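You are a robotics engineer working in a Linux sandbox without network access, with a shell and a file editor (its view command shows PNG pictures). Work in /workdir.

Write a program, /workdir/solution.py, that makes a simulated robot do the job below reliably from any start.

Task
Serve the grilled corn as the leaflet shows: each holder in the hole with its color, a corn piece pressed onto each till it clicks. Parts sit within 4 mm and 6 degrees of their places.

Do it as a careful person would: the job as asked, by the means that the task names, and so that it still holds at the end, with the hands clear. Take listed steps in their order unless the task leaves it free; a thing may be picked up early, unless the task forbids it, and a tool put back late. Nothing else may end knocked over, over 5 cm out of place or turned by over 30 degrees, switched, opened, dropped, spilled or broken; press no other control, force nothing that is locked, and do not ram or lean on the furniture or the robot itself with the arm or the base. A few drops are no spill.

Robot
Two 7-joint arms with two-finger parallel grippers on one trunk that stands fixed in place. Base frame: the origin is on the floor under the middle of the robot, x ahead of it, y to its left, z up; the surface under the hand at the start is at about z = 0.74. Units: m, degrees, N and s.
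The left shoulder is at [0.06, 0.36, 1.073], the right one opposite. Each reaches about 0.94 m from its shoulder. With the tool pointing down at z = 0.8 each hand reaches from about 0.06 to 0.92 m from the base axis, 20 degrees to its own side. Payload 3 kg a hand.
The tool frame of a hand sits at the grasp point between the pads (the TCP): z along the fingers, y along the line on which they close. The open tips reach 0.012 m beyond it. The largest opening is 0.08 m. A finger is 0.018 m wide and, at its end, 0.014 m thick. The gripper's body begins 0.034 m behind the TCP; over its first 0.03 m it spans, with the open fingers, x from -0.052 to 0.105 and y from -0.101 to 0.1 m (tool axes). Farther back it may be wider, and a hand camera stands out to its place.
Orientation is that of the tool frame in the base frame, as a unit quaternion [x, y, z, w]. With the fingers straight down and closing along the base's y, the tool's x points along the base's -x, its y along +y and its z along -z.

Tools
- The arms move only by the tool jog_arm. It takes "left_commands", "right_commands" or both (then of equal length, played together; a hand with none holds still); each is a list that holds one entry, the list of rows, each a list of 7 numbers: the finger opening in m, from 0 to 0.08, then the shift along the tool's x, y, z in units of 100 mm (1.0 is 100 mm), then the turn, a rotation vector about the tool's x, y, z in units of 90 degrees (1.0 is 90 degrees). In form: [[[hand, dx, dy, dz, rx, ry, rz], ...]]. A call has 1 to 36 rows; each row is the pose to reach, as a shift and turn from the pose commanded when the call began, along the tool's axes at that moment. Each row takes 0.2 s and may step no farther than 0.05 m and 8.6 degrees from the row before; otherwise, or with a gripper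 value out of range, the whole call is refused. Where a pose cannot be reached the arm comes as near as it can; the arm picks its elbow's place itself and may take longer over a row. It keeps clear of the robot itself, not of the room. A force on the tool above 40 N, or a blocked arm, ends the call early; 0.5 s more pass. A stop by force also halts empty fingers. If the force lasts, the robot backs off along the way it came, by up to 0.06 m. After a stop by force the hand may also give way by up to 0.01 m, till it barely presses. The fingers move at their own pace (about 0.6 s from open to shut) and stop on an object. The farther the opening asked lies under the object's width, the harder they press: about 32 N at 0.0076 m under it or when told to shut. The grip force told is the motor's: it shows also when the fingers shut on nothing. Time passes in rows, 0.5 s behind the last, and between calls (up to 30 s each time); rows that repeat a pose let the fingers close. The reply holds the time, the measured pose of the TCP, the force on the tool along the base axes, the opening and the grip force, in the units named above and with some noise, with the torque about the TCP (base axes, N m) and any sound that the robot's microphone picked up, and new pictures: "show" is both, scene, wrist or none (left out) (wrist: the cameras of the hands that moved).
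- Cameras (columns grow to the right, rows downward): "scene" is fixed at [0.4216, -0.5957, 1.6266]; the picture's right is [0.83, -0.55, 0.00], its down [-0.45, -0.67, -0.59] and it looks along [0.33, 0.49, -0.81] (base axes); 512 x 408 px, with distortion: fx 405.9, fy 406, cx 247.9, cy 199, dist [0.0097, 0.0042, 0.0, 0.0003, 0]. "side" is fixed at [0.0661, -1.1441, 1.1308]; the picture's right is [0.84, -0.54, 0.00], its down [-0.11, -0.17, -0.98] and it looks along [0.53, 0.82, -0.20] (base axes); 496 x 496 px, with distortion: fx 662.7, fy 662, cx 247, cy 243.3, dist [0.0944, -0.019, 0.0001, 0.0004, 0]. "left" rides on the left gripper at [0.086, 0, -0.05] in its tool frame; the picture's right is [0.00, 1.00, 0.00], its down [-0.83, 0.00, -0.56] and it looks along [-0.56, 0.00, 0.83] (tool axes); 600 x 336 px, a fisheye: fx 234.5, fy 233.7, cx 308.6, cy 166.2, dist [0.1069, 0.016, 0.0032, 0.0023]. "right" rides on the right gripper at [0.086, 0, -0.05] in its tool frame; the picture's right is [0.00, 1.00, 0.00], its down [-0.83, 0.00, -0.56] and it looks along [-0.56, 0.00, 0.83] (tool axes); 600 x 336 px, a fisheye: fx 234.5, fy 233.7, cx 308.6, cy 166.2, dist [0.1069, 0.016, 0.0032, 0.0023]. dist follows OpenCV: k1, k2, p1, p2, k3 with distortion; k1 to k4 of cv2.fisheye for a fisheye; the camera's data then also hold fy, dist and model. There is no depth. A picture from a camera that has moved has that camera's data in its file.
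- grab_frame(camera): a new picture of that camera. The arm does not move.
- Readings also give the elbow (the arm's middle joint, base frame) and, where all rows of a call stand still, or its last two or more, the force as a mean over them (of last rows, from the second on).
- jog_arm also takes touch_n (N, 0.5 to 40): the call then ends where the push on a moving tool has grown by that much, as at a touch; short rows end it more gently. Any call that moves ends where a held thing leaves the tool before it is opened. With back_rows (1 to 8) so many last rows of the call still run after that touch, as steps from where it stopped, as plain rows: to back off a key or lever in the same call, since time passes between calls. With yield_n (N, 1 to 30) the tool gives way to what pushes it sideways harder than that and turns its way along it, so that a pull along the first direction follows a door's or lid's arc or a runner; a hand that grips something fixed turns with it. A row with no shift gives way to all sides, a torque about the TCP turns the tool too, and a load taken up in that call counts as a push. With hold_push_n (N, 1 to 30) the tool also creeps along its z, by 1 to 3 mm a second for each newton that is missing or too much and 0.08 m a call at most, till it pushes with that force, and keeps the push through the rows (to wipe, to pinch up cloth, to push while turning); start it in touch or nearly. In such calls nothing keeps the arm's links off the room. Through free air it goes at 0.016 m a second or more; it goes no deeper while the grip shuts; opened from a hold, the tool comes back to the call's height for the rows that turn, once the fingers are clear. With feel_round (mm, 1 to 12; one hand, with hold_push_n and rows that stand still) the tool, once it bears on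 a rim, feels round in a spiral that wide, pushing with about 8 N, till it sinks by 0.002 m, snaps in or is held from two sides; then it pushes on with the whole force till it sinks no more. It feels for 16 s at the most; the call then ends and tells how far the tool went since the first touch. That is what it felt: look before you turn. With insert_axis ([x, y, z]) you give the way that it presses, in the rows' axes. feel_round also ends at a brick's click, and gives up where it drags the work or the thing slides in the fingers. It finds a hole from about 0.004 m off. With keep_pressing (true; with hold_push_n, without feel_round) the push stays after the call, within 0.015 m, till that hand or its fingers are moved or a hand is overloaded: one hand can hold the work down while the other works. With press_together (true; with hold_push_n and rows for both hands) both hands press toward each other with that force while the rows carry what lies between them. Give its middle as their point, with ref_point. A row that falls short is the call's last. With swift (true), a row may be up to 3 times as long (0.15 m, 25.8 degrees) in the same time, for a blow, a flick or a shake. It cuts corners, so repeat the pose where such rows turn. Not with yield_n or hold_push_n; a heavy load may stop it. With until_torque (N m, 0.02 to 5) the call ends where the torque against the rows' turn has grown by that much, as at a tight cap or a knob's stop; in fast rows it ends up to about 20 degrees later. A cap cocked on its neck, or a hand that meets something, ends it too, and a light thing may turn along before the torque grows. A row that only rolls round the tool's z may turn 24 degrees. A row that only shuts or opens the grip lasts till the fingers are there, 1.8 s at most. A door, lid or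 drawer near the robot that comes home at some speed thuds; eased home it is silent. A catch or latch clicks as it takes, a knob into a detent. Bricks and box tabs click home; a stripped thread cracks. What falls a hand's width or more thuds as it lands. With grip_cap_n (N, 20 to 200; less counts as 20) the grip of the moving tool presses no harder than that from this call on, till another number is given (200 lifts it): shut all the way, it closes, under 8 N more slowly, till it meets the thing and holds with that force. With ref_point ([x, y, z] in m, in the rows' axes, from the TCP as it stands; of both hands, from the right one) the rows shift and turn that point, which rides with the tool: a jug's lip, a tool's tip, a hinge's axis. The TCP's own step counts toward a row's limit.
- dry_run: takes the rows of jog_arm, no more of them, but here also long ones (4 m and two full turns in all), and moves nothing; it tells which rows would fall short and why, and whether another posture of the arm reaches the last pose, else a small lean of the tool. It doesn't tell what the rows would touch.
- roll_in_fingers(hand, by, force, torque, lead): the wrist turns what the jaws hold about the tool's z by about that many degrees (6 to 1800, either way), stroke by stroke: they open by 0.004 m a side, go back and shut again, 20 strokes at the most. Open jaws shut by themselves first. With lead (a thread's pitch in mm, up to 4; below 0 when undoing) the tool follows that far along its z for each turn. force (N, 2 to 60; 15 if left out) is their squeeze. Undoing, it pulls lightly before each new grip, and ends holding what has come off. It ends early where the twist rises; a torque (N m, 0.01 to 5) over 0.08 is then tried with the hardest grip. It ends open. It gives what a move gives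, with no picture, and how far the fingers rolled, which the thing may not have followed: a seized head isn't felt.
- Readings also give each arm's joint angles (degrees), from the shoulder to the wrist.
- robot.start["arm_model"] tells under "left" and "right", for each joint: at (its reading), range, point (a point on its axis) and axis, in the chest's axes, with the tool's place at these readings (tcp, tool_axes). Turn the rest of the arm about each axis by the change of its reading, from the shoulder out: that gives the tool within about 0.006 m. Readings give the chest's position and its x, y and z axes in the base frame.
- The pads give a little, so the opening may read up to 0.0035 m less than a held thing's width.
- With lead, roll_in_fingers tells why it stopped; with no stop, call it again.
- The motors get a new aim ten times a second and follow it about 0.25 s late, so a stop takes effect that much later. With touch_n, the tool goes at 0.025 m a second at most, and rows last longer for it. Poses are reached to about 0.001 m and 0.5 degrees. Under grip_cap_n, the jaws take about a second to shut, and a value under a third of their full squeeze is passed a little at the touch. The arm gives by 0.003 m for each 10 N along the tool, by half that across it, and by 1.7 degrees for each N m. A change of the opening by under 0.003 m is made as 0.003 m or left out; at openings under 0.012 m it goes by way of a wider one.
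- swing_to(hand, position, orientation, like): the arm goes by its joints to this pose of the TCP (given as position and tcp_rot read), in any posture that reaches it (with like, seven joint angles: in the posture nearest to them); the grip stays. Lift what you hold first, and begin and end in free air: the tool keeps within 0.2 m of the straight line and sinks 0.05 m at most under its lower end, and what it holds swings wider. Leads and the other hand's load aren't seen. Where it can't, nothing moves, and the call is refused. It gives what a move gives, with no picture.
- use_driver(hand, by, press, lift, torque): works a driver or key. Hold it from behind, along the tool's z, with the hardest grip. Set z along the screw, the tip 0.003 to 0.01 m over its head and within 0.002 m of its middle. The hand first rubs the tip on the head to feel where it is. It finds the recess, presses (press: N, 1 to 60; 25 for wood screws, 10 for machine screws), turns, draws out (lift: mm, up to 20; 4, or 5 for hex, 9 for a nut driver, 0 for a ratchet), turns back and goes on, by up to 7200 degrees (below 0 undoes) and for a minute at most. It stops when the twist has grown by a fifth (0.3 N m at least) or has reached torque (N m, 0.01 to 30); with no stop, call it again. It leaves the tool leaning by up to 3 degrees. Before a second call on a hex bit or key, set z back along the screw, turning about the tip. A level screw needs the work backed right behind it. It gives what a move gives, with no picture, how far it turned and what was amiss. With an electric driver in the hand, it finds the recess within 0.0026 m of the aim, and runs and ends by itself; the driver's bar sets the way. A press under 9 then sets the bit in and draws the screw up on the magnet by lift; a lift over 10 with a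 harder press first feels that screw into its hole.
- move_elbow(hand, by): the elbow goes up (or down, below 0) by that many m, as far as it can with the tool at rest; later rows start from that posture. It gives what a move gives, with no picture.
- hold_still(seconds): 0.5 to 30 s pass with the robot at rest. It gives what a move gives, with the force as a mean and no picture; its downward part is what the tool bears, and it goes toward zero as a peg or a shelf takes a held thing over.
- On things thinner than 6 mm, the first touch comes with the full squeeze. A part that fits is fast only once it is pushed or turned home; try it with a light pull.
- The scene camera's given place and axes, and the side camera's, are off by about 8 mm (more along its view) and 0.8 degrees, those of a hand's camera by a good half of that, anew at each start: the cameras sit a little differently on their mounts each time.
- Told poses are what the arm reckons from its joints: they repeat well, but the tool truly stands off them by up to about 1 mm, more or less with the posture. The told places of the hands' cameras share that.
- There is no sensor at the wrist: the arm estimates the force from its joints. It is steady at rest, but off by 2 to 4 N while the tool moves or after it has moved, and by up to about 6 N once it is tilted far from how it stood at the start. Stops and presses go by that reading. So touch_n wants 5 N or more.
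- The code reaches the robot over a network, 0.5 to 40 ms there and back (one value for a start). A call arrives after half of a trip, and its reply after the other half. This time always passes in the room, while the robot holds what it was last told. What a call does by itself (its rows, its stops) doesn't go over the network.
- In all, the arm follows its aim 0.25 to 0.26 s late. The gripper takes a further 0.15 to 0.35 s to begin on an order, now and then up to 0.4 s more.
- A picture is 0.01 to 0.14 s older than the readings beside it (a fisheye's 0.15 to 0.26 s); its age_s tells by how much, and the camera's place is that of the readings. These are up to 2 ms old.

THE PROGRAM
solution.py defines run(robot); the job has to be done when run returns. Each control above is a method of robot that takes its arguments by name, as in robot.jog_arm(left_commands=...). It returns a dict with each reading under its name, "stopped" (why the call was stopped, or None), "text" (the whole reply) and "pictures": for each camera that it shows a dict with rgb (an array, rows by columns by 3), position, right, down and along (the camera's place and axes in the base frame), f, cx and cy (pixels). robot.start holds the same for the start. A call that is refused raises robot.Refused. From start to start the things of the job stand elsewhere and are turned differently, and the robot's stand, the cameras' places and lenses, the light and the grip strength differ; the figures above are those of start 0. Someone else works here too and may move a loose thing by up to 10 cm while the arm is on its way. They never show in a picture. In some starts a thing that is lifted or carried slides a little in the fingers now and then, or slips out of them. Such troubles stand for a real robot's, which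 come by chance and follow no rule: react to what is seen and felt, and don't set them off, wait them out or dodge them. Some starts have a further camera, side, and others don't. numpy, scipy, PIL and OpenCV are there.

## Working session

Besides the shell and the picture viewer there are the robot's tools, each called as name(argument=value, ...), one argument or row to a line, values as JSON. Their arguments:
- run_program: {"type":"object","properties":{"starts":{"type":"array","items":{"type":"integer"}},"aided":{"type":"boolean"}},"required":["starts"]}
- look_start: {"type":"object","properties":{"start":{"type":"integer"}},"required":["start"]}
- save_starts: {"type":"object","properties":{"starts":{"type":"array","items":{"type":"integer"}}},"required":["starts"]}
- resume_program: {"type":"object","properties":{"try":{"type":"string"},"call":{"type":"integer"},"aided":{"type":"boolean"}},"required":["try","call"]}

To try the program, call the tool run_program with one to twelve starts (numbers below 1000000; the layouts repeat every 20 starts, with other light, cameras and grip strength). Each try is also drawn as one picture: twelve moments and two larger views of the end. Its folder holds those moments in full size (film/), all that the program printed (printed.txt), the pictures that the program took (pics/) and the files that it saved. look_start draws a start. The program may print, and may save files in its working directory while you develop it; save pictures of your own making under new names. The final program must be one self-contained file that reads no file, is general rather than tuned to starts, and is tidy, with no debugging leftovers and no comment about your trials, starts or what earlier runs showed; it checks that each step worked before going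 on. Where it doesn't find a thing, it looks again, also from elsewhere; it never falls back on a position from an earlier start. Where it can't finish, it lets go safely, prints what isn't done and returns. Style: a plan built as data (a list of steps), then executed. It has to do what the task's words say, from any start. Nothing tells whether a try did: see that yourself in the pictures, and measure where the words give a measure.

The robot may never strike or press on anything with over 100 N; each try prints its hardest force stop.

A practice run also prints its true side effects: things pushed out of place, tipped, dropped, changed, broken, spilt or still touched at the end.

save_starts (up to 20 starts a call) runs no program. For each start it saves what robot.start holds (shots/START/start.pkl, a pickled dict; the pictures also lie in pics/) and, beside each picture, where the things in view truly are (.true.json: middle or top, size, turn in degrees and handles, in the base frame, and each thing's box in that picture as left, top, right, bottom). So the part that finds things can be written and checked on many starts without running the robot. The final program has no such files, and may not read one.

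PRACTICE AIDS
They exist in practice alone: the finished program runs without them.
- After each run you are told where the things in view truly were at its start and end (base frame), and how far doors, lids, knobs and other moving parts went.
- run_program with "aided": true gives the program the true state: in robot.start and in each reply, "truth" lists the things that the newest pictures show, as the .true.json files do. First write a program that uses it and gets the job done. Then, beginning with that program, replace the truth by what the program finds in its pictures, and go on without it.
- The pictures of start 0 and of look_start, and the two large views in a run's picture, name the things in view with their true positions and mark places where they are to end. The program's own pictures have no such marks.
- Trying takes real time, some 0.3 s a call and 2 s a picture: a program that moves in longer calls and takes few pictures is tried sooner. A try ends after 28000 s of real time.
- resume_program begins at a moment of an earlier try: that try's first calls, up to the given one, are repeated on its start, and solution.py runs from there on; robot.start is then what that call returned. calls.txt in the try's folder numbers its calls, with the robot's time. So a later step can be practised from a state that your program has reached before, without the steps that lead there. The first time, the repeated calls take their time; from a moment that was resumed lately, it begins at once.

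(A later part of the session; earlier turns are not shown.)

run_program(
  starts=[34,40,51,43,44,48,53,55,56,57,58,59],
  aided=true,
)

```text
start 34: the program ran to its end; ended at 607 s after 339 calls; force stops 0; side effects: none; picture: runs/016_start34/film.png
truly, at the start (base frame, m): corn stand middle [0.626, -0.023, 0.763], turned -26.0 degrees; red corn holder middle [0.575, 0.363, 0.801], turned -68.0 degrees; white corn holder middle [0.731, 0.296, 0.801], turned -68.0 degrees; blue corn holder middle [0.62, 0.252, 0.801], turned -68.0 degrees; green corn holder middle [0.687, 0.408, 0.801], turned -68.0 degrees; purple corn holder middle [0.653, 0.33, 0.801], turned -68.0 degrees; grilled corn piece middle [0.738, -0.253, 0.78], turned 92.0 degrees; grilled corn piece middle [0.742, -0.384, 0.78], turned 92.0 degrees; grilled corn piece middle [0.674, -0.321, 0.78], turned 92.0 degrees; grilled corn piece middle [0.606, -0.257, 0.78], turned 92.0 degrees; grilled corn piece middle [0.45, -0.393, 0.764], turned -108.0 degrees; black prep tray middle [0.653, 0.33, 0.752], turned -68.0 degrees; brown prep tray middle [0.674, -0.321, 0.745], turned -88.0 degrees
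truly, at the end (base frame, m): corn stand middle [0.626, -0.023, 0.763], turned -26.0 degrees; red corn holder middle [0.529, 0.051, 0.812], turned -100.0 degrees; white corn holder middle [0.561, -0.019, 0.812], turned -100.0 degrees; blue corn holder middle [0.636, -0.001, 0.812], turned -90.0 degrees; green corn holder middle [0.669, -0.072, 0.812], turned -108.0 degrees; purple corn holder middle [0.745, -0.053, 0.812], turned -112.0 degrees; grilled corn piece middle [0.745, -0.053, 0.865], turned 107.0 degrees; grilled corn piece middle [0.529, 0.051, 0.865], turned 135.0 degrees; grilled corn piece middle [0.669, -0.072, 0.865], turned 61.0 degrees; grilled corn piece middle [0.636, -0.001, 0.865], turned 113.0 degrees; grilled corn piece middle [0.561, -0.019, 0.865], turned 10.0 degrees; napkin middle [0.626, -0.634, 0.757], its own corners [[0.604, -0.635, 0.74], [0.559, -0.707, 0.741], [0.653, -0.636, 0.741], [0.661, -0.51, 0.743]], 23% lying open; black prep tray middle [0.653, 0.33, 0.752], turned -68.0 degrees; brown prep tray middle [0.674, -0.321, 0.745], turned -88.0 degrees
deliver: the part slipped out of the fingers
The corn is served.

start 40: the program ran to its end; ended at 521 s after 297 calls; force stops 0; side effects: none; picture: runs/016_start40/film.png
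truly, at the start (base frame, m): corn stand middle [0.703, -0.05, 0.763], turned 55.0 degrees; red corn holder middle [0.649, 0.355, 0.801], turned -88.0 degrees; white corn holder middle [0.774, 0.241, 0.801], turned -88.0 degrees; blue corn holder middle [0.654, 0.235, 0.801], turned -88.0 degrees; green corn holder middle [0.769, 0.36, 0.801], turned -88.0 degrees; purple corn holder middle [0.711, 0.298, 0.801], turned -88.0 degrees; grilled corn piece middle [0.784, -0.324, 0.78], turned 90.0 degrees; grilled corn piece middle [0.784, -0.456, 0.78], turned 90.0 degrees; grilled corn piece middle [0.718, -0.39, 0.78], turned 90.0 degrees; grilled corn piece middle [0.652, -0.324, 0.78], turned 90.0 degrees; grilled corn piece middle [0.523, -0.376, 0.764], turned 70.0 degrees; brown prep tray middle [0.718, -0.39, 0.745], turned -90.0 degrees; black prep tray middle [0.711, 0.298, 0.752], turned -88.0 degrees
truly, at the end (base frame, m): corn stand middle [0.703, -0.05, 0.763], turned 55.0 degrees; red corn holder middle [0.614, -0.135, 0.812], turned -128.0 degrees; white corn holder middle [0.69, -0.114, 0.812], turned -100.0 degrees; blue corn holder middle [0.683, -0.036, 0.812], turned -108.0 degrees; green corn holder middle [0.758, -0.015, 0.812], turned -147.0 degrees; purple corn holder middle [0.751, 0.063, 0.812], turned -105.0 degrees; grilled corn piece middle [0.751, 0.063, 0.865], turned 106.0 degrees; grilled corn piece middle [0.69, -0.114, 0.865], turned 154.0 degrees; grilled corn piece middle [0.683, -0.036, 0.865], turned 121.0 degrees; grilled corn piece middle [0.758, -0.015, 0.865], turned 143.0 degrees; grilled corn piece middle [0.614, -0.135, 0.865], turned -99.0 degrees; napkin middle [0.676, -0.684, 0.757], its own corners [[0.654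, -0.685, 0.74], [0.608, -0.757, 0.741], [0.703, -0.686, 0.741], [0.711, -0.56, 0.743]], 23% lying open; brown prep tray middle [0.718, -0.39, 0.745], turned -90.0 degrees; black prep tray middle [0.711, 0.298, 0.752], turned -88.0 degrees
The corn is served.

start 51: the program crashed; ended at 465 s after 274 calls; force stops 0; side effects: grilled cob5 is still touched; picture: runs/016_start51/film.png
truly, at the start (base frame, m): corn stand middle [0.65, -0.009, 0.763], turned 16.0 degrees; red corn holder middle [0.646, 0.337, 0.801], turned -93.0 degrees; white corn holder middle [0.76, 0.212, 0.801], turned -93.0 degrees; blue corn holder middle [0.64, 0.217, 0.801], turned -93.0 degrees; green corn holder middle [0.765, 0.332, 0.801], turned -93.0 degrees; purple corn holder middle [0.703, 0.274, 0.801], turned -93.0 degrees; grilled corn piece middle [0.793, -0.274, 0.78], turned 88.0 degrees; grilled corn piece middle [0.79, -0.405, 0.78], turned 88.0 degrees; grilled corn piece middle [0.725, -0.338, 0.78], turned 88.0 degrees; grilled corn piece middle [0.661, -0.27, 0.78], turned 88.0 degrees; grilled corn piece middle [0.489, -0.387, 0.764], turned 95.0 degrees; brown prep tray middle [0.725, -0.338, 0.745], turned -92.0 degrees; napkin middle [0.676, -0.634, 0.757], its own corners [[0.654, -0.635, 0.74], [0.609, -0.707, 0.741], [0.703, -0.636, 0.741], [0.711, -0.51, 0.743]], 23% lying open; black prep tray middle [0.703, 0.274, 0.752], turned -93.0 degrees
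truly, at the end (base frame, m): corn stand middle [0.65, -0.009, 0.763], turned 16.0 degrees; red corn holder middle [0.527, -0.018, 0.812], turned -129.0 degrees; white corn holder middle [0.599, -0.049, 0.812], turned -148.0 degrees; blue corn holder middle [0.643, 0.016, 0.812], turned -110.0 degrees; green corn holder middle [0.714, -0.016, 0.812], turned -92.0 degrees; purple corn holder middle [0.758, 0.049, 0.812], turned -109.0 degrees; grilled corn piece middle [0.758, 0.049, 0.865], turned 97.0 degrees; grilled corn piece middle [0.599, -0.049, 0.865], turned 122.0 degrees; grilled corn piece middle [0.643, 0.016, 0.865], turned 104.0 degrees; grilled corn piece middle [0.714, -0.016, 0.865], turned 106.0 degrees; grilled corn piece middle [0.477, -0.285, 0.986], turned -109.0 degrees; brown prep tray middle [0.725, -0.338, 0.745], turned -92.0 degrees; napkin middle [0.676, -0.634, 0.757], its own corners [[0.654, -0.635, 0.74], [0.609, -0.707, 0.741], [0.703, -0.636, 0.741], [0.711, -0.51, 0.743]], 23% lying open
deliver: the left arm falls short of a pose
Traceback (most recent call last):
  File "solution.py", line 1372, in attempt
    action(*arguments)
    ~~~~~~^^^^^^^^^^^^
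  File "solution.py", line 1274, in deliver
    self.travel(arm, load.grip.pose(goal, load.place.yaw).raised(0.085 if hole else 0.04))
    ~~~~~~~~~~~^^^^^^^^^^^^^^^^^^^^^^^^^^^^^^^^^^^^^^^^^^^^^^^^^^^^^^^^^^^^^^^^^^^^^^^^^^^
  File "solution.py", line 1010, in travel
    self.fly(arm, goal)
    ~~~~~~~~^^^^^^^^^^^
  File "solution.py", line 1033, in fly
    arm.move(pose)
    ~~~~~~~~^^^^^^
  File "solution.py", line 790, in move
    raise Trouble(f"the {self.side} arm falls short of a pose")
<run_path>.Trouble: the left arm falls short of a pose

During handling of the above exception, another exception occurred:

Traceback (most recent call last):
  File "solution.py", line 1503, in run
    try: _run(robot)
         ~~~~^^^^^^^
  File "solution.py", line 1436, in run
    job.attempt(action, *arguments)
    ~~~~~~~~~~~^^^^^^^^^^^^^^^^^^^^
  File "solution.py", line 1372, in attempt
    action(*arguments)
    ~~~~~~^^^^^^^^^^^^
  File "solution.py", line 1402, in fill
    worked = self.attempt(self.deliver if self.load.troubles < 2 else self.put_back)
  File "solution.py", line 1375, in attempt
    print(f"{action.__name__.replace('_', ' ')}: {trouble}")
    ~~~~~^^^^^^^^^^^^^^^^^^^^^^^^^^^^^^^^^^^^^^^^^^^^^^^^^^^
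  File "solution.py", line 1498, in print
    if any(w in str(a) for w in _ABORT): raise RuntimeError('abort')
                                         ^^^^^^^^^^^^^^^^^^^^^^^^^^^
RuntimeError: abort

start 43: the program ran to its end; ended at 568 s after 320 calls; force stops 0; side effects: none; picture: runs/016_start43/film.png
truly, at the start (base frame, m): corn stand middle [0.623, 0.031, 0.763], turned 77.0 degrees; red corn holder middle [0.569, 0.4, 0.801], turned -76.0 degrees; white corn holder middle [0.714, 0.313, 0.801], turned -76.0 degrees; blue corn holder middle [0.598, 0.284, 0.801], turned -76.0 degrees; green corn holder middle [0.685, 0.43, 0.801], turned -76.0 degrees; purple corn holder middle [0.641, 0.357, 0.801], turned -76.0 degrees; grilled corn piece middle [0.745, -0.23, 0.78], turned 88.0 degrees; grilled corn piece middle [0.741, -0.362, 0.78], turned 88.0 degrees; grilled corn piece middle [0.677, -0.294, 0.78], turned 88.0 degrees; grilled corn piece middle [0.613, -0.225, 0.78], turned 88.0 degrees; grilled corn piece middle [0.459, -0.244, 0.764], turned 163.0 degrees; brown prep tray middle [0.677, -0.294, 0.745], turned -92.0 degrees; black prep tray middle [0.641, 0.357, 0.752], turned -76.0 degrees; corn leaflet middle [0.906, 0.073, 0.873], turned -92.0 degrees; napkin middle [0.626, -0.584, 0.757], its own corners [[0.604, -0.585, 0.74], [0.559, -0.657, 0.741], [0.653, -0.586, 0.741], [0.661, -0.46, 0.743]], 23% lying open
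truly, at the end (base frame, m): corn stand middle [0.623, 0.031, 0.763], turned 77.0 degrees; red corn holder middle [0.572, -0.081, 0.812], turned -106.0 degrees; white corn holder middle [0.635, -0.032, 0.812], turned -105.0 degrees; blue corn holder middle [0.599, 0.037, 0.812], turned -83.0 degrees; green corn holder middle [0.661, 0.084, 0.812], turned -104.0 degrees; purple corn holder middle [0.625, 0.154, 0.812], turned -96.0 degrees; grilled corn piece middle [0.661, 0.084, 0.865], turned 144.0 degrees; grilled corn piece middle [0.635, -0.032, 0.865], turned 162.0 degrees; grilled corn piece middle [0.599, 0.037, 0.865], turned 118.0 degrees; grilled corn piece middle [0.625, 0.154, 0.865], turned 117.0 degrees; grilled corn piece middle [0.572, -0.081, 0.865], turned -52.0 degrees; napkin middle [0.626, -0.584, 0.757], its own corners [[0.604, -0.585, 0.74], [0.559, -0.657, 0.741], [0.653, -0.586, 0.741], [0.661, -0.46, 0.743]], 23% lying open; black prep tray middle [0.641, 0.357, 0.752], turned -76.0 degrees; brown prep tray middle [0.677, -0.294, 0.745], turned -92.0 degrees
deliver: the part slipped out of the fingers
The corn is served.

start 44: the program ran to its end; ended at 1375 s after 743 calls; force stops 0; side effects: none; picture: runs/016_start44/film.png
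truly, at the start (base frame, m): corn stand middle [0.681, -0.203, 0.763], turned 15.0 degrees; red corn holder middle [0.643, 0.272, 0.801], turned -79.0 degrees; white corn holder middle [0.784, 0.177, 0.801], turned -79.0 degrees; blue corn holder middle [0.666, 0.154, 0.801], turned -79.0 degrees; green corn holder middle [0.761, 0.295, 0.801], turned -79.0 degrees; purple corn holder middle [0.713, 0.224, 0.801], turned -79.0 degrees; grilled corn piece middle [0.784, -0.374, 0.78], turned 90.0 degrees; grilled corn piece middle [0.784, -0.506, 0.78], turned 90.0 degrees; grilled corn piece middle [0.718, -0.44, 0.78], turned 90.0 degrees; grilled corn piece middle [0.652, -0.374, 0.78], turned 90.0 degrees; grilled corn piece middle [0.522, -0.505, 0.764], turned 55.0 degrees; brown prep tray middle [0.718, -0.44, 0.745], turned -90.0 degrees
truly, at the end (base frame, m): corn stand middle [0.681, -0.203, 0.763], turned 15.0 degrees; red corn holder middle [0.558, -0.21, 0.812], turned -118.0 degrees; white corn holder middle [0.63, -0.243, 0.812], turned -111.0 degrees; blue corn holder middle [0.674, -0.179, 0.812], turned -103.0 degrees; green corn holder middle [0.509, -0.121, 0.797], turned -121.0 degrees; purple corn holder middle [0.79, -0.147, 0.812], turned -132.0 degrees; grilled corn piece middle [0.79, -0.147, 0.865], turned 107.0 degrees; grilled corn piece middle [0.558, -0.21, 0.865], turned 119.0 degrees; grilled corn piece middle [0.63, -0.243, 0.865], turned 109.0 degrees; grilled corn piece middle [0.674, -0.179, 0.865], turned 108.0 degrees; grilled corn piece middle [0.522, -0.505, 0.764], turned 55.0 degrees; brown prep tray middle [0.718, -0.44, 0.745], turned -90.0 degrees; napkin middle [0.676, -0.734, 0.757], its own corners [[0.654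, -0.735, 0.74], [0.608, -0.807, 0.741], [0.703, -0.736, 0.741], [0.711, -0.61, 0.743]], 23% lying open; black prep tray middle [0.713, 0.224, 0.752], turned -79.0 degrees
fetch: the part slid in the fingers and was put back
fetch: the part met something on its way down
deliver: the part met something on its way down
put back: the part met something on its way down
put back: the part did not come to rest
put back: the part met something on its way down
put back: the part did not come to rest
put back: the part did not come to rest
fetch: no green part is in sight
fetch: no green part is in sight
fetch: no green part is in sight
fetch: no green part is in sight
fetch: no green part is in sight
fetch: no green part is in sight
fetch: no green part is in sight
Not done: the green holder is not in its hole; no corn piece is on the green holder

start 48: the program crashed; ended at 1913 s after 750 calls; force stops 0; side effects: none; picture: runs/016_start48/film.png
truly, at the start (base frame, m): corn stand middle [0.622, -0.021, 0.763], turned 106.0 degrees; red corn holder middle [0.607, 0.375, 0.801], turned -94.0 degrees; white corn holder middle [0.718, 0.246, 0.801], turned -94.0 degrees; blue corn holder middle [0.599, 0.255, 0.801], turned -94.0 degrees; green corn holder middle [0.727, 0.366, 0.801], turned -94.0 degrees; purple corn holder middle [0.663, 0.31, 0.801], turned -94.0 degrees; grilled corn piece middle [0.734, -0.274, 0.78], turned 90.0 degrees; grilled corn piece middle [0.734, -0.406, 0.78], turned 90.0 degrees; grilled corn piece middle [0.668, -0.34, 0.78], turned 90.0 degrees; grilled corn piece middle [0.602, -0.274, 0.78], turned 90.0 degrees; grilled corn piece middle [0.493, -0.334, 0.764], turned -100.0 degrees; brown prep tray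 middle [0.668, -0.34, 0.745], turned -90.0 degrees; black prep tray middle [0.663, 0.31, 0.752], turned -94.0 degrees; napkin middle [0.626, -0.634, 0.757], its own corners [[0.604, -0.635, 0.74], [0.559, -0.707, 0.741], [0.653, -0.636, 0.741], [0.661, -0.51, 0.743]], 23% lying open
truly, at the end (base frame, m): corn stand middle [0.622, -0.021, 0.763], turned 106.0 degrees; red corn holder middle [0.645, 0.382, 0.763], turned -79.0 degrees; white corn holder middle [0.663, -0.072, 0.812], turned -121.0 degrees; blue corn holder middle [0.598, -0.028, 0.812], turned -119.0 degrees; green corn holder middle [0.63, 0.043, 0.812], turned -154.0 degrees; purple corn holder middle [0.565, 0.087, 0.812], turned -119.0 degrees; grilled corn piece middle [0.734, -0.274, 0.78], turned 90.0 degrees; grilled corn piece middle [0.734, -0.406, 0.78], turned 90.0 degrees; grilled corn piece middle [0.668, -0.34, 0.78], turned 90.0 degrees; grilled corn piece middle [0.602, -0.274, 0.78], turned 90.0 degrees; grilled corn piece middle [0.493, -0.334, 0.764], turned -100.0 degrees; brown prep tray middle [0.668, -0.34, 0.745], turned -90.0 degrees; napkin middle [0.626, -0.634, 0.757], its own corners [[0.604, -0.635, 0.74], [0.559, -0.707, 0.741], [0.653, -0.636, 0.741], [0.661, -0.51, 0.743]], 23% lying open; black prep tray middle [0.665, 0.31, 0.752], turned -95.0 degrees
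rozen runpy>", line 203, in _run_module_as_main
  File "<frozen runpy>", line 88, in _run_code
  File "solution.py", line 1503, in run
    try: _run(robot)
         ~~~~^^^^^^^
  File "solution.py", line 1436, in run
    job.attempt(action, *arguments)
    ~~~~~~~~~~~^^^^^^^^^^^^^^^^^^^^
  File "solution.py", line 1372, in attempt
    action(*arguments)
    ~~~~~~^^^^^^^^^^^^
  File "solution.py", line 1398, in fill
    worked = self.attempt(self.look_again, shape, hole)
  File "solution.py", line 1372, in attempt
    action(*arguments)
    ~~~~~~^^^^^^^^^^^^
  File "solution.py", line 1155, in look_again
    self.find_loose(shape, pictures + self.survey_anew())
    ~~~~~~~~~~~~~~~^^^^^^^^^^^^^^^^^^^^^^^^^^^^^^^^^^^^^^
  File "solution.py", line 1121, in find_loose
    pictures = pictures + self.survey_anew()
                          ~~~~~~~~~~~~~~~~^^
  File "solution.py", line 1115, in survey_anew
    return [picture for arm in sorted(self.arms, key=self.is_parked) for picture in self.survey(arm, views)]
                                                                                    ~~~~~~~~~~~^^^^^^^^^^^^
  File "solution.py", line 1059, in survey
    return [self.look_from(arm, Pose(np.array(place) * [1, -arm.sense, 1], 0.0, pitch)) for place, pitch in views]
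            ~~~~~~~~~~~~~~^^^^^^^^^^^^^^^^^^^^^^^^^^^^^^^^^^^^^^^^^^^^^^^^^^^^^^^^^^^^^
  File "solution.py", line 1053, in look_from
    self.travel(arm, pose)
    ~~~~~~~~~~~^^^^^^^^^^^
  File "solution.py", line 1010, in travel
    self.fly(arm, goal)
    ~~~~~~~~^^^^^^^^^^^
  File "solution.py", line 1033, in fly
    arm.move(pose)
    ~~~~~~~~^^^^^^
  File "solution.py", line 782, in move
    stopped = self.slide(goal, step)["stopped"]
              ~~~~~~~~~~^^^^^^^^^^^^
  File "solution.py", line 772, in slide
    reply = self.jog([[*(pose.tcp - self.tcp) @ self.axes * 10,
                       *Rotation.from_matrix(self.axes.T @ pose.axes).as_rotvec(degrees=True) / 90]
                      for pose in poses], **options)
  File "solution.py", line 753, in jog
    return self.command(self.robot.jog_arm, **commands, **options)
           ~~~~~~~~~~~~^^^^^^^^^^^^^^^^^^^^^^^^^^^^^^^^^^^^^^^^^^^
  File "solution.py", line 1482, in _j
    if _S['n'] > 750: raise RuntimeError('too many calls')
                      ^^^^^^^^^^^^^^^^^^^^^^^^^^^^^^^^^^^^
RuntimeError: too many calls

start 53: the program ran to its end; ended at 569 s after 319 calls; force stops 0; side effects: none; picture: runs/016_start53/film.png
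truly, at the start (base frame, m): corn stand middle [0.668, -0.016, 0.763], turned -176.0 degrees; red corn holder middle [0.651, 0.342, 0.801], turned -85.0 degrees; white corn holder middle [0.781, 0.232, 0.801], turned -85.0 degrees; blue corn holder middle [0.661, 0.223, 0.801], turned -85.0 degrees; green corn holder middle [0.771, 0.352, 0.801], turned -85.0 degrees; purple corn holder middle [0.716, 0.287, 0.801], turned -85.0 degrees; grilled corn piece middle [0.793, -0.316, 0.78], turned 90.0 degrees; grilled corn piece middle [0.793, -0.448, 0.78], turned 90.0 degrees; grilled corn piece middle [0.727, -0.383, 0.78], turned 90.0 degrees; grilled corn piece middle [0.661, -0.317, 0.78], turned 90.0 degrees; grilled corn piece middle [0.534, -0.383, 0.764], turned -9.0 degrees; black prep tray middle [0.716, 0.287, 0.752], turned -85.0 degrees; brown prep tray middle [0.727, -0.383, 0.745], turned -90.0 degrees
truly, at the end (base frame, m): corn stand middle [0.668, -0.016, 0.763], turned -176.0 degrees; red corn holder middle [0.789, -0.034, 0.812], turned -112.0 degrees; white corn holder middle [0.726, 0.013, 0.812], turned -103.0 degrees; blue corn holder middle [0.669, -0.041, 0.812], turned -90.0 degrees; green corn holder middle [0.606, 0.005, 0.812], turned -118.0 degrees; purple corn holder middle [0.549, -0.048, 0.812], turned -89.0 degrees; grilled corn piece middle [0.789, -0.034, 0.865], turned 96.0 degrees; grilled corn piece middle [0.606, 0.005, 0.865], turned 101.0 degrees; grilled corn piece middle [0.669, -0.041, 0.865], turned 120.0 degrees; grilled corn piece middle [0.726, 0.013, 0.865], turned 101.0 degrees; grilled corn piece middle [0.549, -0.048, 0.865], turned -103.0 degrees; napkin middle [0.676, -0.684, 0.757], its own corners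 [[0.654, -0.685, 0.74], [0.608, -0.757, 0.741], [0.703, -0.686, 0.741], [0.711, -0.56, 0.743]], 23% lying open; brown prep tray middle [0.727, -0.383, 0.745], turned -90.0 degrees; black prep tray middle [0.716, 0.288, 0.752], turned -85.0 degrees
truly, parts that move: pink mailer left outer wall turns from 90 (shut) to 0 (open) degrees: -0 at the start, -0 to -0 on the way, -0 at the end; pink mailer left front ear turns from 90 (shut) to 0 (open) degrees: -0 at the start, -0 to -0 on the way, -0 at the end; pink mailer front wall turns from 90 (shut) to 0 (open) degrees: 0 at the start, 0 to 0 on the way, 0 at the end; pink mailer right front ear turns from 90 (shut) to 0 (open) degrees: -0 at the start, -0 to -0 on the way, -0 at the end; pink mailer right inner wall turns from 90 (shut) to 0 (open) degrees: 0 at the start, 0 to 0 on the way, 0 at the end; pink mailer right outer wall turns from 90 (shut) to 0 (open) degrees: -0 at the start, -0 to -0 on the way, -0 at the end
deliver: the part slipped out of the fingers
The corn is served.

start 55: the program ran to its end; ended at 591 s after 339 calls; force stops 0; side effects: none; picture: runs/016_start55/film.png
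truly, at the start (base frame, m): corn stand middle [0.657, -0.001, 0.763], turned 62.0 degrees; red corn holder middle [0.588, 0.36, 0.801], turned -82.0 degrees; white corn holder middle [0.723, 0.257, 0.801], turned -82.0 degrees; blue corn holder middle [0.604, 0.241, 0.801], turned -82.0 degrees; green corn holder middle [0.707, 0.376, 0.801], turned -82.0 degrees; purple corn holder middle [0.655, 0.308, 0.801], turned -82.0 degrees; grilled corn piece middle [0.731, -0.263, 0.78], turned 87.0 degrees; grilled corn piece middle [0.725, -0.395, 0.78], turned 87.0 degrees; grilled corn piece middle [0.662, -0.326, 0.78], turned 87.0 degrees; grilled corn piece middle [0.599, -0.256, 0.78], turned 87.0 degrees; grilled corn piece middle [0.573, -0.366, 0.768], turned -99.0 degrees; brown prep tray middle [0.662, -0.326, 0.745], turned -93.0 degrees; black prep tray middle [0.655, 0.308, 0.752], turned -82.0 degrees
truly, at the end (base frame, m): corn stand middle [0.657, -0.001, 0.763], turned 62.0 degrees; red corn holder middle [0.578, -0.094, 0.812], turned -123.0 degrees; white corn holder middle [0.651, -0.065, 0.812], turned -110.0 degrees; blue corn holder middle [0.635, 0.011, 0.812], turned -101.0 degrees; green corn holder middle [0.707, 0.041, 0.812], turned -109.0 degrees; purple corn holder middle [0.692, 0.117, 0.812], turned -98.0 degrees; grilled corn piece middle [0.692, 0.117, 0.865], turned 101.0 degrees; grilled corn piece middle [0.651, -0.065, 0.865], turned 153.0 degrees; grilled corn piece middle [0.635, 0.011, 0.865], turned 116.0 degrees; grilled corn piece middle [0.707, 0.041, 0.865], turned 137.0 degrees; grilled corn piece middle [0.578, -0.095, 0.865], turned 47.0 degrees; napkin middle [0.626, -0.634, 0.757], its own corners [[0.604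, -0.635, 0.74], [0.558, -0.707, 0.741], [0.653, -0.636, 0.741], [0.661, -0.51, 0.743]], 23% lying open; black prep tray middle [0.655, 0.308, 0.752], turned -82.0 degrees; brown prep tray middle [0.662, -0.326, 0.745], turned -93.0 degrees
deliver: the part slipped out of the fingers
The corn is served.

start 56: the program ran to its end; ended at 602 s after 333 calls; force stops 0; side effects: none; picture: runs/016_start56/film.png
truly, at the start (base frame, m): corn stand middle [0.599, -0.009, 0.763], turned -2.0 degrees; red corn holder middle [0.594, 0.329, 0.801], turned -77.0 degrees; white corn holder middle [0.739, 0.24, 0.801], turned -77.0 degrees; blue corn holder middle [0.622, 0.212, 0.801], turned -77.0 degrees; green corn holder middle [0.711, 0.357, 0.801], turned -77.0 degrees; purple corn holder middle [0.666, 0.285, 0.801], turned -77.0 degrees; grilled corn piece middle [0.717, -0.277, 0.78], turned 82.0 degrees; grilled corn piece middle [0.698, -0.407, 0.78], turned 82.0 degrees; grilled corn piece middle [0.642, -0.332, 0.78], turned 82.0 degrees; grilled corn piece middle [0.587, -0.257, 0.78], turned 82.0 degrees; grilled corn piece middle [0.548, -0.387, 0.768], turned -70.0 degrees; brown prep tray middle [0.642, -0.332, 0.745], turned -98.0 degrees; black prep tray middle [0.666, 0.285, 0.752], turned -77.0 degrees; corn leaflet middle [0.913, -0.02, 0.873], turned -90.0 degrees; napkin middle [0.626, -0.634, 0.757], its own corners [[0.604, -0.635, 0.74], [0.558, -0.707, 0.741], [0.653, -0.636, 0.741], [0.661, -0.51, 0.743]], 23% lying open
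truly, at the end (base frame, m): corn stand middle [0.599, -0.009, 0.763], turned -2.0 degrees; red corn holder middle [0.481, 0.021, 0.812], turned -112.0 degrees; white corn holder middle [0.538, -0.032, 0.812], turned -90.0 degrees; blue corn holder middle [0.6, 0.016, 0.812], turned -95.0 degrees; green corn holder middle [0.658, -0.037, 0.812], turned -98.0 degrees; purple corn holder middle [0.72, 0.011, 0.812], turned -96.0 degrees; grilled corn piece middle [0.72, 0.011, 0.865], turned 104.0 degrees; grilled corn piece middle [0.538, -0.032, 0.865], turned 120.0 degrees; grilled corn piece middle [0.6, 0.016, 0.865], turned 84.0 degrees; grilled corn piece middle [0.658, -0.037, 0.865], turned 39.0 degrees; grilled corn piece middle [0.481, 0.021, 0.865], turned -102.0 degrees; napkin middle [0.626, -0.634, 0.757], its own corners [[0.604, -0.635, 0.74], [0.558, -0.707, 0.741], [0.653, -0.636, 0.741], [0.661, -0.51, 0.743]], 23% lying open; black prep tray middle [0.666, 0.285, 0.752], turned -76.0 degrees; brown prep tray middle [0.642, -0.332, 0.745], turned -98.0 degrees
fetch: the corn part is not between the fingers
The corn is served.

start 57: the program ran to its end; ended at 610 s after 343 calls; force stops 0; side effects: none; picture: runs/016_start57/film.png
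truly, at the start (base frame, m): corn stand middle [0.696, -0.065, 0.763], turned 87.0 degrees; red corn holder middle [0.661, 0.334, 0.801], turned -85.0 degrees; white corn holder middle [0.792, 0.226, 0.801], turned -85.0 degrees; blue corn holder middle [0.673, 0.215, 0.801], turned -85.0 degrees; green corn holder middle [0.781, 0.346, 0.801], turned -85.0 degrees; purple corn holder middle [0.727, 0.28, 0.801], turned -85.0 degrees; grilled corn piece middle [0.787, -0.335, 0.78], turned 89.0 degrees; grilled corn piece middle [0.785, -0.467, 0.78], turned 89.0 degrees; grilled corn piece middle [0.72, -0.4, 0.78], turned 89.0 degrees; grilled corn piece middle [0.655, -0.333, 0.78], turned 89.0 degrees; grilled corn piece middle [0.557, -0.34, 0.764], turned 114.0 degrees; black prep tray middle [0.727, 0.28, 0.752], turned -85.0 degrees; brown prep tray middle [0.72, -0.4, 0.745], turned -91.0 degrees
truly, at the end (base frame, m): corn stand middle [0.696, -0.065, 0.763], turned 87.0 degrees; red corn holder middle [0.666, -0.184, 0.812], turned -109.0 degrees; white corn holder middle [0.718, -0.126, 0.812], turned -110.0 degrees; blue corn holder middle [0.672, -0.064, 0.812], turned -76.0 degrees; green corn holder middle [0.724, -0.007, 0.812], turned -112.0 degrees; purple corn holder middle [0.677, 0.055, 0.812], turned -103.0 degrees; grilled corn piece middle [0.677, 0.055, 0.865], turned 166.0 degrees; grilled corn piece middle [0.672, -0.064, 0.865], turned 178.0 degrees; grilled corn piece middle [0.718, -0.126, 0.865], turned 112.0 degrees; grilled corn piece middle [0.724, -0.007, 0.865], turned 114.0 degrees; grilled corn piece middle [0.665, -0.184, 0.865], turned -171.0 degrees; brown prep tray middle [0.72, -0.399, 0.745], turned -91.0 degrees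; napkin middle [0.676, -0.684, 0.757], its own corners [[0.654, -0.685, 0.74], [0.609, -0.757, 0.741], [0.703, -0.686, 0.741], [0.711, -0.56, 0.743]], 23% lying open; black prep tray middle [0.727, 0.28, 0.752], turned -85.0 degrees
truly, parts that move: pink mailer front wall turns from 90 (shut) to 0 (open) degrees: 0 at the start, 0 to 0 on the way, 0 at the end; pink mailer left front ear turns from 90 (shut) to 0 (open) degrees: -0 at the start, -0 to -0 on the way, -0 at the end; pink mailer right front ear turns from 90 (shut) to 0 (open) degrees: -0 at the start, -0 to -0 on the way, -0 at the end
fetch: the corn part is no longer where it was
The corn is served.

start 58: the program ran to its end; ended at 517 s after 296 calls; force stops 0; side effects: none; picture: runs/016_start58/film.png
truly, at the start (base frame, m): corn stand middle [0.673, 0.02, 0.763], turned 37.0 degrees; red corn holder middle [0.627, 0.415, 0.801], turned -66.0 degrees; white corn holder middle [0.785, 0.353, 0.801], turned -66.0 degrees; blue corn holder middle [0.676, 0.305, 0.801], turned -66.0 degrees; green corn holder middle [0.737, 0.463, 0.801], turned -66.0 degrees; purple corn holder middle [0.706, 0.384, 0.801], turned -66.0 degrees; grilled corn piece middle [0.77, -0.195, 0.78], turned 95.0 degrees; grilled corn piece middle [0.78, -0.326, 0.78], turned 95.0 degrees; grilled corn piece middle [0.709, -0.266, 0.78], turned 95.0 degrees; grilled corn piece middle [0.638, -0.205, 0.78], turned 95.0 degrees; grilled corn piece middle [0.642, -0.301, 0.768], turned -100.0 degrees; brown prep tray middle [0.709, -0.266, 0.745], turned -85.0 degrees; black prep tray middle [0.706, 0.384, 0.752], turned -66.0 degrees
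truly, at the end (base frame, m): corn stand middle [0.673, 0.02, 0.763], turned 37.0 degrees; red corn holder middle [0.562, -0.032, 0.812], turned -110.0 degrees; white corn holder middle [0.64, -0.036, 0.812], turned -100.0 degrees; blue corn holder middle [0.658, 0.04, 0.812], turned -105.0 degrees; green corn holder middle [0.737, 0.036, 0.812], turned -101.0 degrees; purple corn holder middle [0.754, 0.112, 0.812], turned -117.0 degrees; grilled corn piece middle [0.754, 0.112, 0.865], turned -169.0 degrees; grilled corn piece middle [0.64, -0.036, 0.865], turned 121.0 degrees; grilled corn piece middle [0.658, 0.04, 0.865], turned 120.0 degrees; grilled corn piece middle [0.737, 0.036, 0.865], turned 155.0 degrees; grilled corn piece middle [0.562, -0.032, 0.865], turned 16.0 degrees; napkin middle [0.676, -0.584, 0.757], its own corners [[0.654, -0.585, 0.74], [0.609, -0.657, 0.741], [0.703, -0.586, 0.741], [0.711, -0.46, 0.743]], 23% lying open; black prep tray middle [0.706, 0.384, 0.752], turned -66.0 degrees; brown prep tray middle [0.709, -0.266, 0.745], turned -85.0 degrees
The corn is served.

start 59: the program ran to its end; ended at 553 s after 301 calls; force stops 0; side effects: none; picture: runs/016_start59/film.png
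truly, at the start (base frame, m): corn stand middle [0.62, 0.061, 0.763], turned -169.0 degrees; red corn holder middle [0.583, 0.46, 0.801], turned -80.0 degrees; white corn holder middle [0.723, 0.364, 0.801], turned -80.0 degrees; blue corn holder middle [0.605, 0.342, 0.801], turned -80.0 degrees; green corn holder middle [0.701, 0.482, 0.801], turned -80.0 degrees; purple corn holder middle [0.653, 0.412, 0.801], turned -80.0 degrees; grilled corn piece middle [0.727, -0.185, 0.78], turned 77.0 degrees; grilled corn piece middle [0.697, -0.313, 0.78], turned 77.0 degrees; grilled corn piece middle [0.648, -0.234, 0.78], turned 77.0 degrees; grilled corn piece middle [0.598, -0.155, 0.78], turned 77.0 degrees; grilled corn piece middle [0.56, -0.268, 0.768], turned 57.0 degrees; brown prep tray middle [0.648, -0.234, 0.745], turned -103.0 degrees; black prep tray middle [0.653, 0.412, 0.752], turned -80.0 degrees; napkin middle [0.626, -0.534, 0.757], its own corners [[0.604, -0.535, 0.74], [0.558, -0.607, 0.741], [0.653, -0.536, 0.741], [0.661, -0.41, 0.743]], 23% lying open; corn leaflet middle [0.917, 0.077, 0.873], turned -90.0 degrees
truly, at the end (base frame, m): corn stand middle [0.62, 0.061, 0.763], turned -169.0 degrees; red corn holder middle [0.742, 0.06, 0.812], turned -114.0 degrees; white corn holder middle [0.674, 0.098, 0.812], turned -103.0 degrees; blue corn holder middle [0.625, 0.037, 0.812], turned -78.0 degrees; green corn holder middle [0.556, 0.074, 0.812], turned -120.0 degrees; purple corn holder middle [0.507, 0.013, 0.812], turned -153.0 degrees; grilled corn piece middle [0.742, 0.06, 0.865], turned 94.0 degrees; grilled corn piece middle [0.556, 0.074, 0.865], turned 85.0 degrees; grilled corn piece middle [0.625, 0.037, 0.865],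 turned 114.0 degrees; grilled corn piece middle [0.674, 0.098, 0.865], turned 98.0 degrees; grilled corn piece middle [0.507, 0.013, 0.865], turned -61.0 degrees; napkin middle [0.626, -0.534, 0.757], its own corners [[0.604, -0.535, 0.74], [0.558, -0.607, 0.741], [0.653, -0.536, 0.741], [0.661, -0.41, 0.743]], 23% lying open; black prep tray middle [0.653, 0.411, 0.752], turned -80.0 degrees; brown prep tray middle [0.648, -0.234, 0.745], turned -103.0 degrees
The corn is served.
```

```bash
cd /workdir/runs; grep -B8 -A26 -m1 "slid in" 016_start44/trace.txt | cut -c1-190; echo; grep -B6 -A40 -m1 "PRINT" 016_start48/trace.txt | cut -c1-190; tail -8 016_start51/joints.txt
```

```text
  121 #59   mark red@[ 557.3 -210.1  787.2] sc 1.00 err [-1.3 -0.2  0.2] shift [-0.4  1.   0. ]
  129 #65   insert [ 0.6 -0.5 -0.3] [0.4, -0.3, 0.9] ()
  132 #67 TRANSFER right green lean 0 pick yaw 17 pitch 0 -> green [ 744.6 -211.5  812.2] 
  145 #73   sight green@[ 557.9 -210.6  812.2] sc 0.81 err [-0.1 -0.6  0.2] tilt 0/0 shift [ 0.6 -0.5  0. ]
  150 #76   there green@[ 558.3 -209.9  812.2] sc 0.79 err [0.3 0.1 0.2] tilt 0/0 [0.4 0.7 0. ]
  153 #79   held green@[ 566.  -208.5  844.3] sc 0.93 err [ 8.   1.5 -7.7] tilt 0/10 dfoot [-17.9  -0.8   7.1] dlean 10.1 NOM err [ 0.2 -0.   0.2] tilt 0/0 yaw 17
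  159 #84   held green@[ 552.1 -212.1  858.8] sc 0.96 err [ 1.1 -0.1 -2.2] tilt 10/10 dfoot [16.4  0.  -4.8] dlean -9.8 NOM err [ 6.5  1.5 -9. ] tilt 10/0 yaw 17
  166 #88   setdown [-0.5 -0.4 -2. ] [3.1, 0.1, 0.2] (True,)
  169 #90 PRINT fetch: the part slid in the fingers and was put back
  179 #97   seated green@[ 744.1 -211.6  812.2] sc 0.11 err [185.1  -1.6   0.2] tilt 0/0 shift [-0.6 -0.2  0. ] 0.01
  204 #111 again [ 680.2 -203.3  787.2] 15.4 
            corn@[ 521.6 -505.1  765.5] L55 sc 0.85 err [-0.4 -0.1  1.5] tilt 90/90 
            corn@[ 784.2 -374.5  778. ] sc 0.84 err [ 0.2 -0.5 -2. ] tilt 0/0 
            corn@[ 651.8 -374.8  778. ] sc 0.83 err [-0.2 -0.8 -2. ] tilt 0/0 
            corn@[ 719.  -440.9  778. ] sc 0.74 err [ 1.  -0.9 -2. ] tilt 0/0 
            corn@[ 785.6 -506.7  778. ] sc 0.73 err [ 1.6 -0.7 -2. ] tilt 0/0 
            red@[640.7 273.  801. ] sc 0.84 err [-2.3  1.   0. ] tilt 0/0 
            white@[782.3 176.8 801. ] sc 0.78 err [-1.7 -0.2  0. ] tilt 0/0 
            blue@[664.7 154.7 801. ] sc 0.91 err [-1.3  0.7  0. ] tilt 0/0 
            green@[ 557.9 -210.9  812.2] sc 0.70 err [-1.1 -0.9  0.2] tilt 0/0 
            purple@[712.2 224.8 801. ] sc 0.71 err [-0.8  0.8  0. ] tilt 0/0
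  204 #111 TRANSFER right green lean 0 pick yaw 17 pitch 0 -> green [ 744.7 -211.4  812.2] 
  218 #116   sight green@[ 558.5 -210.7  812.2] sc 0.82 err [-0.5 -0.7  0.2] tilt 0/0 shift [0.6 0.2 0. ]
  222 #119   there green@[ 559.  -210.2  812.2] sc 0.78 err [ 0.  -0.2  0.2] tilt 0/0 [0.5 0.5 0. ]
  226 #122   held green@[ 566.4 -209.3  844.2] sc 0.94 err [ 7.4  1.7 -7.8] tilt 0/10 dfoot [-17.6  -0.6   7.3] dlean 9.9 NOM err [-0.1  0.1  0.3] tilt 0/0 yaw 17
  230 #127   held green@[ 555.6 -211.8  856.4] sc 0.90 err [ 2.6  0.2 -4.6] tilt 10/5 dfoot [ 9.6 -0.3 -3.6] dlean -5.5 NOM err [ 5.8  1.4 -9.4] tilt 10/0 yaw 17
  234 #129 PRINT fetch: the part met something on its way down
  249 #138   held green@[ 559.2 -210.1  852. ] sc 0.97 err [ 4.2  0.9 -4. ] tilt 5/0 dfoot [-0.7  0.5  0.1] dlean 0.4 NOM err [ 4.1  0.3 -3.9] tilt 5/0 yaw 16
  251 #140 PRINT deliver: the part met something on its way down
  267 #149   held green@[ 558.7 -211.1  852. ] sc 0.95 err [ 3.7  0.9 -4. ] tilt 5/0 dfoot [ 0.2 -0.4  0.2] dlean -0.1 NOM err [ 3.7  1.3 -3.8] tilt 5/0 yaw 16
  269 #151 PRINT put back: the part met something on its way down
  283 #159   held green@[ 557.7 -211.4  852.4] sc 0.92 err [ 3.7  0.6 -4.6] tilt 5/0 dfoot [-0.3 -0.1  0. ] dlean 0.2 NOM err [ 3.5  0.7 -4.5] tilt 5/0 yaw 16
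  287 #163   setdown [ 0.3  0.2 27.4] [1.2, -1.4, -0.1] (True,)
  287 #163 PRINT put back: the part did not come to rest
  302 #171   held green@[ 558.4 -210.5  852.5] sc 0.94 err [ 3.4  0.5 -4.5] tilt 5/0 dfoot [-0.1  0.1  0.1] dlean 0.1 NOM err [ 3.5  0.4 -4.4] tilt 5/0 yaw 16

  100 #49   there red@[606.8 373.4 801. ] sc 0.51 err [-0.2 -1.6  0. ] tilt 0/0 [-0.1 -0.2  0. ]
  103 #52   held red@[606.8 372.6 841.3] sc 0.92 err [-0.2 -1.4  0.3] tilt 0/0 dfoot [ 0.2 -1.2 -0.4] dlean -0.2 NOM err [-0.2 -0.2 -0.1] tilt 0/0 yaw 2
  112 #57   held red@[ 636.1 -148.9  893.2] sc 0.87 err [ 4.1 -3.9 -3.8] tilt 0/10 dfoot [-15.8  -0.5   3. ] dlean 9.5 NOM err [-0.3  0.8 -0.1] tilt 0/0 yaw -41
  112 #57   mark red@[ 629.7 -144.7  787. ] sc 0.99 err [-1.3 -1.4  0. ] shift [-2.1 -0.5  0. ]
  119 #62   insert [ 0.4  0.1 27.4] [0.5, -1.0, 3.0] ()
  136 #63   feel [-4.8  2.1 26.5] [1.8, -4.4, 8.9] ()
  136 #63 PRINT deliver: the holder did not go into the hole
  151 #71   held red@[ 628.3 -142.9  897.3] sc 0.82 err [ 4.3 -4.9 -4.7] tilt 13/1 dfoot [ 1.1 -0.2 -0.4] dlean -0.6 NOM err [ 4.7 -5.  -5.2] tilt 13/0 yaw -41
  151 #71   mark red@[ 629.4 -144.4  787. ] sc 0.61 err [-1.6 -1.2  0. ] shift [-1.5 -0.2  0. ]
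  159 #77   insert [ 0.1  0.3 27.2] [1.0, -0.8, 2.2] ()
  176 #78   feel [-4.9  0.4 26.4] [0.6, -4.6, 8.5] ()
  176 #78 PRINT deliver: the holder did not go into the hole
  192 #86   held red@[606.5 372.  840.9] sc 0.78 err [ 7.5 -2.  -5.1] tilt 15/0 dfoot [ 0.9 -1.1  0.7] dlean -0.5 NOM err [ 8.  -0.9 -4.6] tilt 15/0 yaw 1
  200 #90   setdown [-0.2  0.3 -5.8] [0.4, -2.8, 2.3] (True,)
  202 #92 TRANSFER left red lean 0 pick yaw 1 pitch 0 -> red [ 630.6 -144.3  812. ] 
  206 #96   sight red@[617.3 376.4 801. ] sc 0.30 err [-27.7  -5.6  38. ] tilt 109/0 shift [10.4  2.8  0. ]
  206 #96 PRINT fetch: the red part is no longer where it was
  220 #104   seated red@[ 631.5 -143.9  812. ] sc 0.12 err [ -13.5 -525.9   49. ] tilt 109/0 shift [-0.   0.1  0. ] 0.19
  327 #149 again [622.  -21.8 787. ] 106.2 
            corn@[ 603.7 -274.7  778. ] sc 0.81 err [ 1.7 -0.7 -2. ] tilt 0/0 
            corn@[ 735.5 -273.9  778. ] sc 0.80 err [ 1.5  0.1 -2. ] tilt 0/0 
            corn@[ 495.1 -334.5  765.5] L81 sc 0.78 err [ 2.1 -0.5  1.5] tilt 90/90 
            corn@[ 736.9 -406.4  778. ] sc 0.72 err [ 2.9 -0.4 -2. ] tilt 0/0 
            corn@[ 669.2 -340.6  778. ] sc 0.72 err [ 1.2 -0.6 -2. ] tilt 0/0 
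            white@[719.3 245.9 801. ] sc 0.79 err [-0.7 -0.1  0. ] tilt 0/0 
            blue@[599.6 255.9 801. ] sc 0.90 err [-1.4  0.9  0. ] tilt 0/0 
            green@[727.5 366.7 801. ] sc 0.89 err [-2.5  1.7  0. ] tilt 0/0 
            purple@[664.3 310.6 801. ] sc 0.91 err [-0.7  0.6  0. ] tilt 0/0
  327 #149 PRINT fetch: no red part is in sight
  374 #158   seated red@[ 631.9 -143.8  812. ] sc 0.13 err [ -13.1 -525.8   49. ] tilt 109/0 shift [0.1 0.2 0. ] 0.15
  498 #204 again [622.1 -21.8 787. ] 106.3 
            corn@[ 603.7 -274.7  778. ] sc 0.81 err [ 1.7 -0.7 -2. ] tilt 0/0 
            corn@[ 735.5 -273.9  778. ] sc 0.80 err [ 1.5  0.1 -2. ] tilt 0/0 
            corn@[ 495.1 -334.5  765.5] L81 sc 0.78 err [ 2.1 -0.5  1.5] tilt 90/90 
            corn@[ 736.9 -406.4  778. ] sc 0.72 err [ 2.9 -0.4 -2. ] tilt 0/0 
            corn@[ 669.2 -340.6  778. ] sc 0.72 err [ 1.2 -0.6 -2. ] tilt 0/0 
            white@[719. 246. 801.] sc 0.80 err [-1.  0.  0.] tilt 0/0 
            blue@[599.8 256.  801. ] sc 0.91 err [-1.2  1.   0. ] tilt 0/0 
            green@[727.5 366.6 801. ] sc 0.89 err [-2.5  1.6  0. ] tilt 0/0 
            purple@[664.1 310.8 801. ] sc 0.90 err [-0.9  0.8  0. ] tilt 0/0
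  498 #204 PRINT fetch: no red part is in sight
  545 #212   seated red@[ 631.7 -143.7  812. ] sc 0.14 err [ -13.3 -525.7   49. ] tilt 109/0 shift [-0.   0.3  0. ] 0.13
  668 #258 again [622.1 -21.7 787. ] 106.3 
            corn@[ 603.7 -274.7  778. ] sc 0.81 err [ 1.7 -0.7 -2. ] tilt 0/0 
            corn@[ 735.5 -273.9  778. ] sc 0.80 err [ 1.5  0.1 -2. ] tilt 0/0 
            corn@[ 495.1 -334.5  765.5] L81 sc 0.78 err [ 2.1 -0.5  1.5] tilt 90/90 
            corn@[ 736.9 -406.4  778. ] sc 0.72 err [ 2.9 -0.4 -2. ] tilt 0/0 
267 l [ 485 -367  769] y-80 p-25 [ 58  72   2  56  14  30 -32] [ 23   8 109]
268 l [ 485 -367  769] y-80 p-25 [ 58  72   2  56  14  30 -32] [ 23   8 109]
269 l [ 485 -367  808] y-80 p-25 [ 58  66   2  60  13  31 -32] [ 23   9 113]
270 l [ 485 -367  809] y-80 p-25 [ 58  66   2  60  13  31 -32] [ 23   9 113]
271 l [ 487 -367 1002] y-80 p-25 [ 59  50  -1  61  13  47 -29] [ 21  11 122]
272 l [ 481 -273 1001] y-109 p11 [ 61  54  -4  44  -5  88 -51] [ 22  10 119]
273 l [ 481 -273 1002] y-109 p11 [ 61  54  -4  44  -5  88 -51] [ 21  10 119]
274 l [ 481 -273 1002] y-109 p11 [ 61  54  -4  44  -5  88 -51] [ 21  10 119]
```

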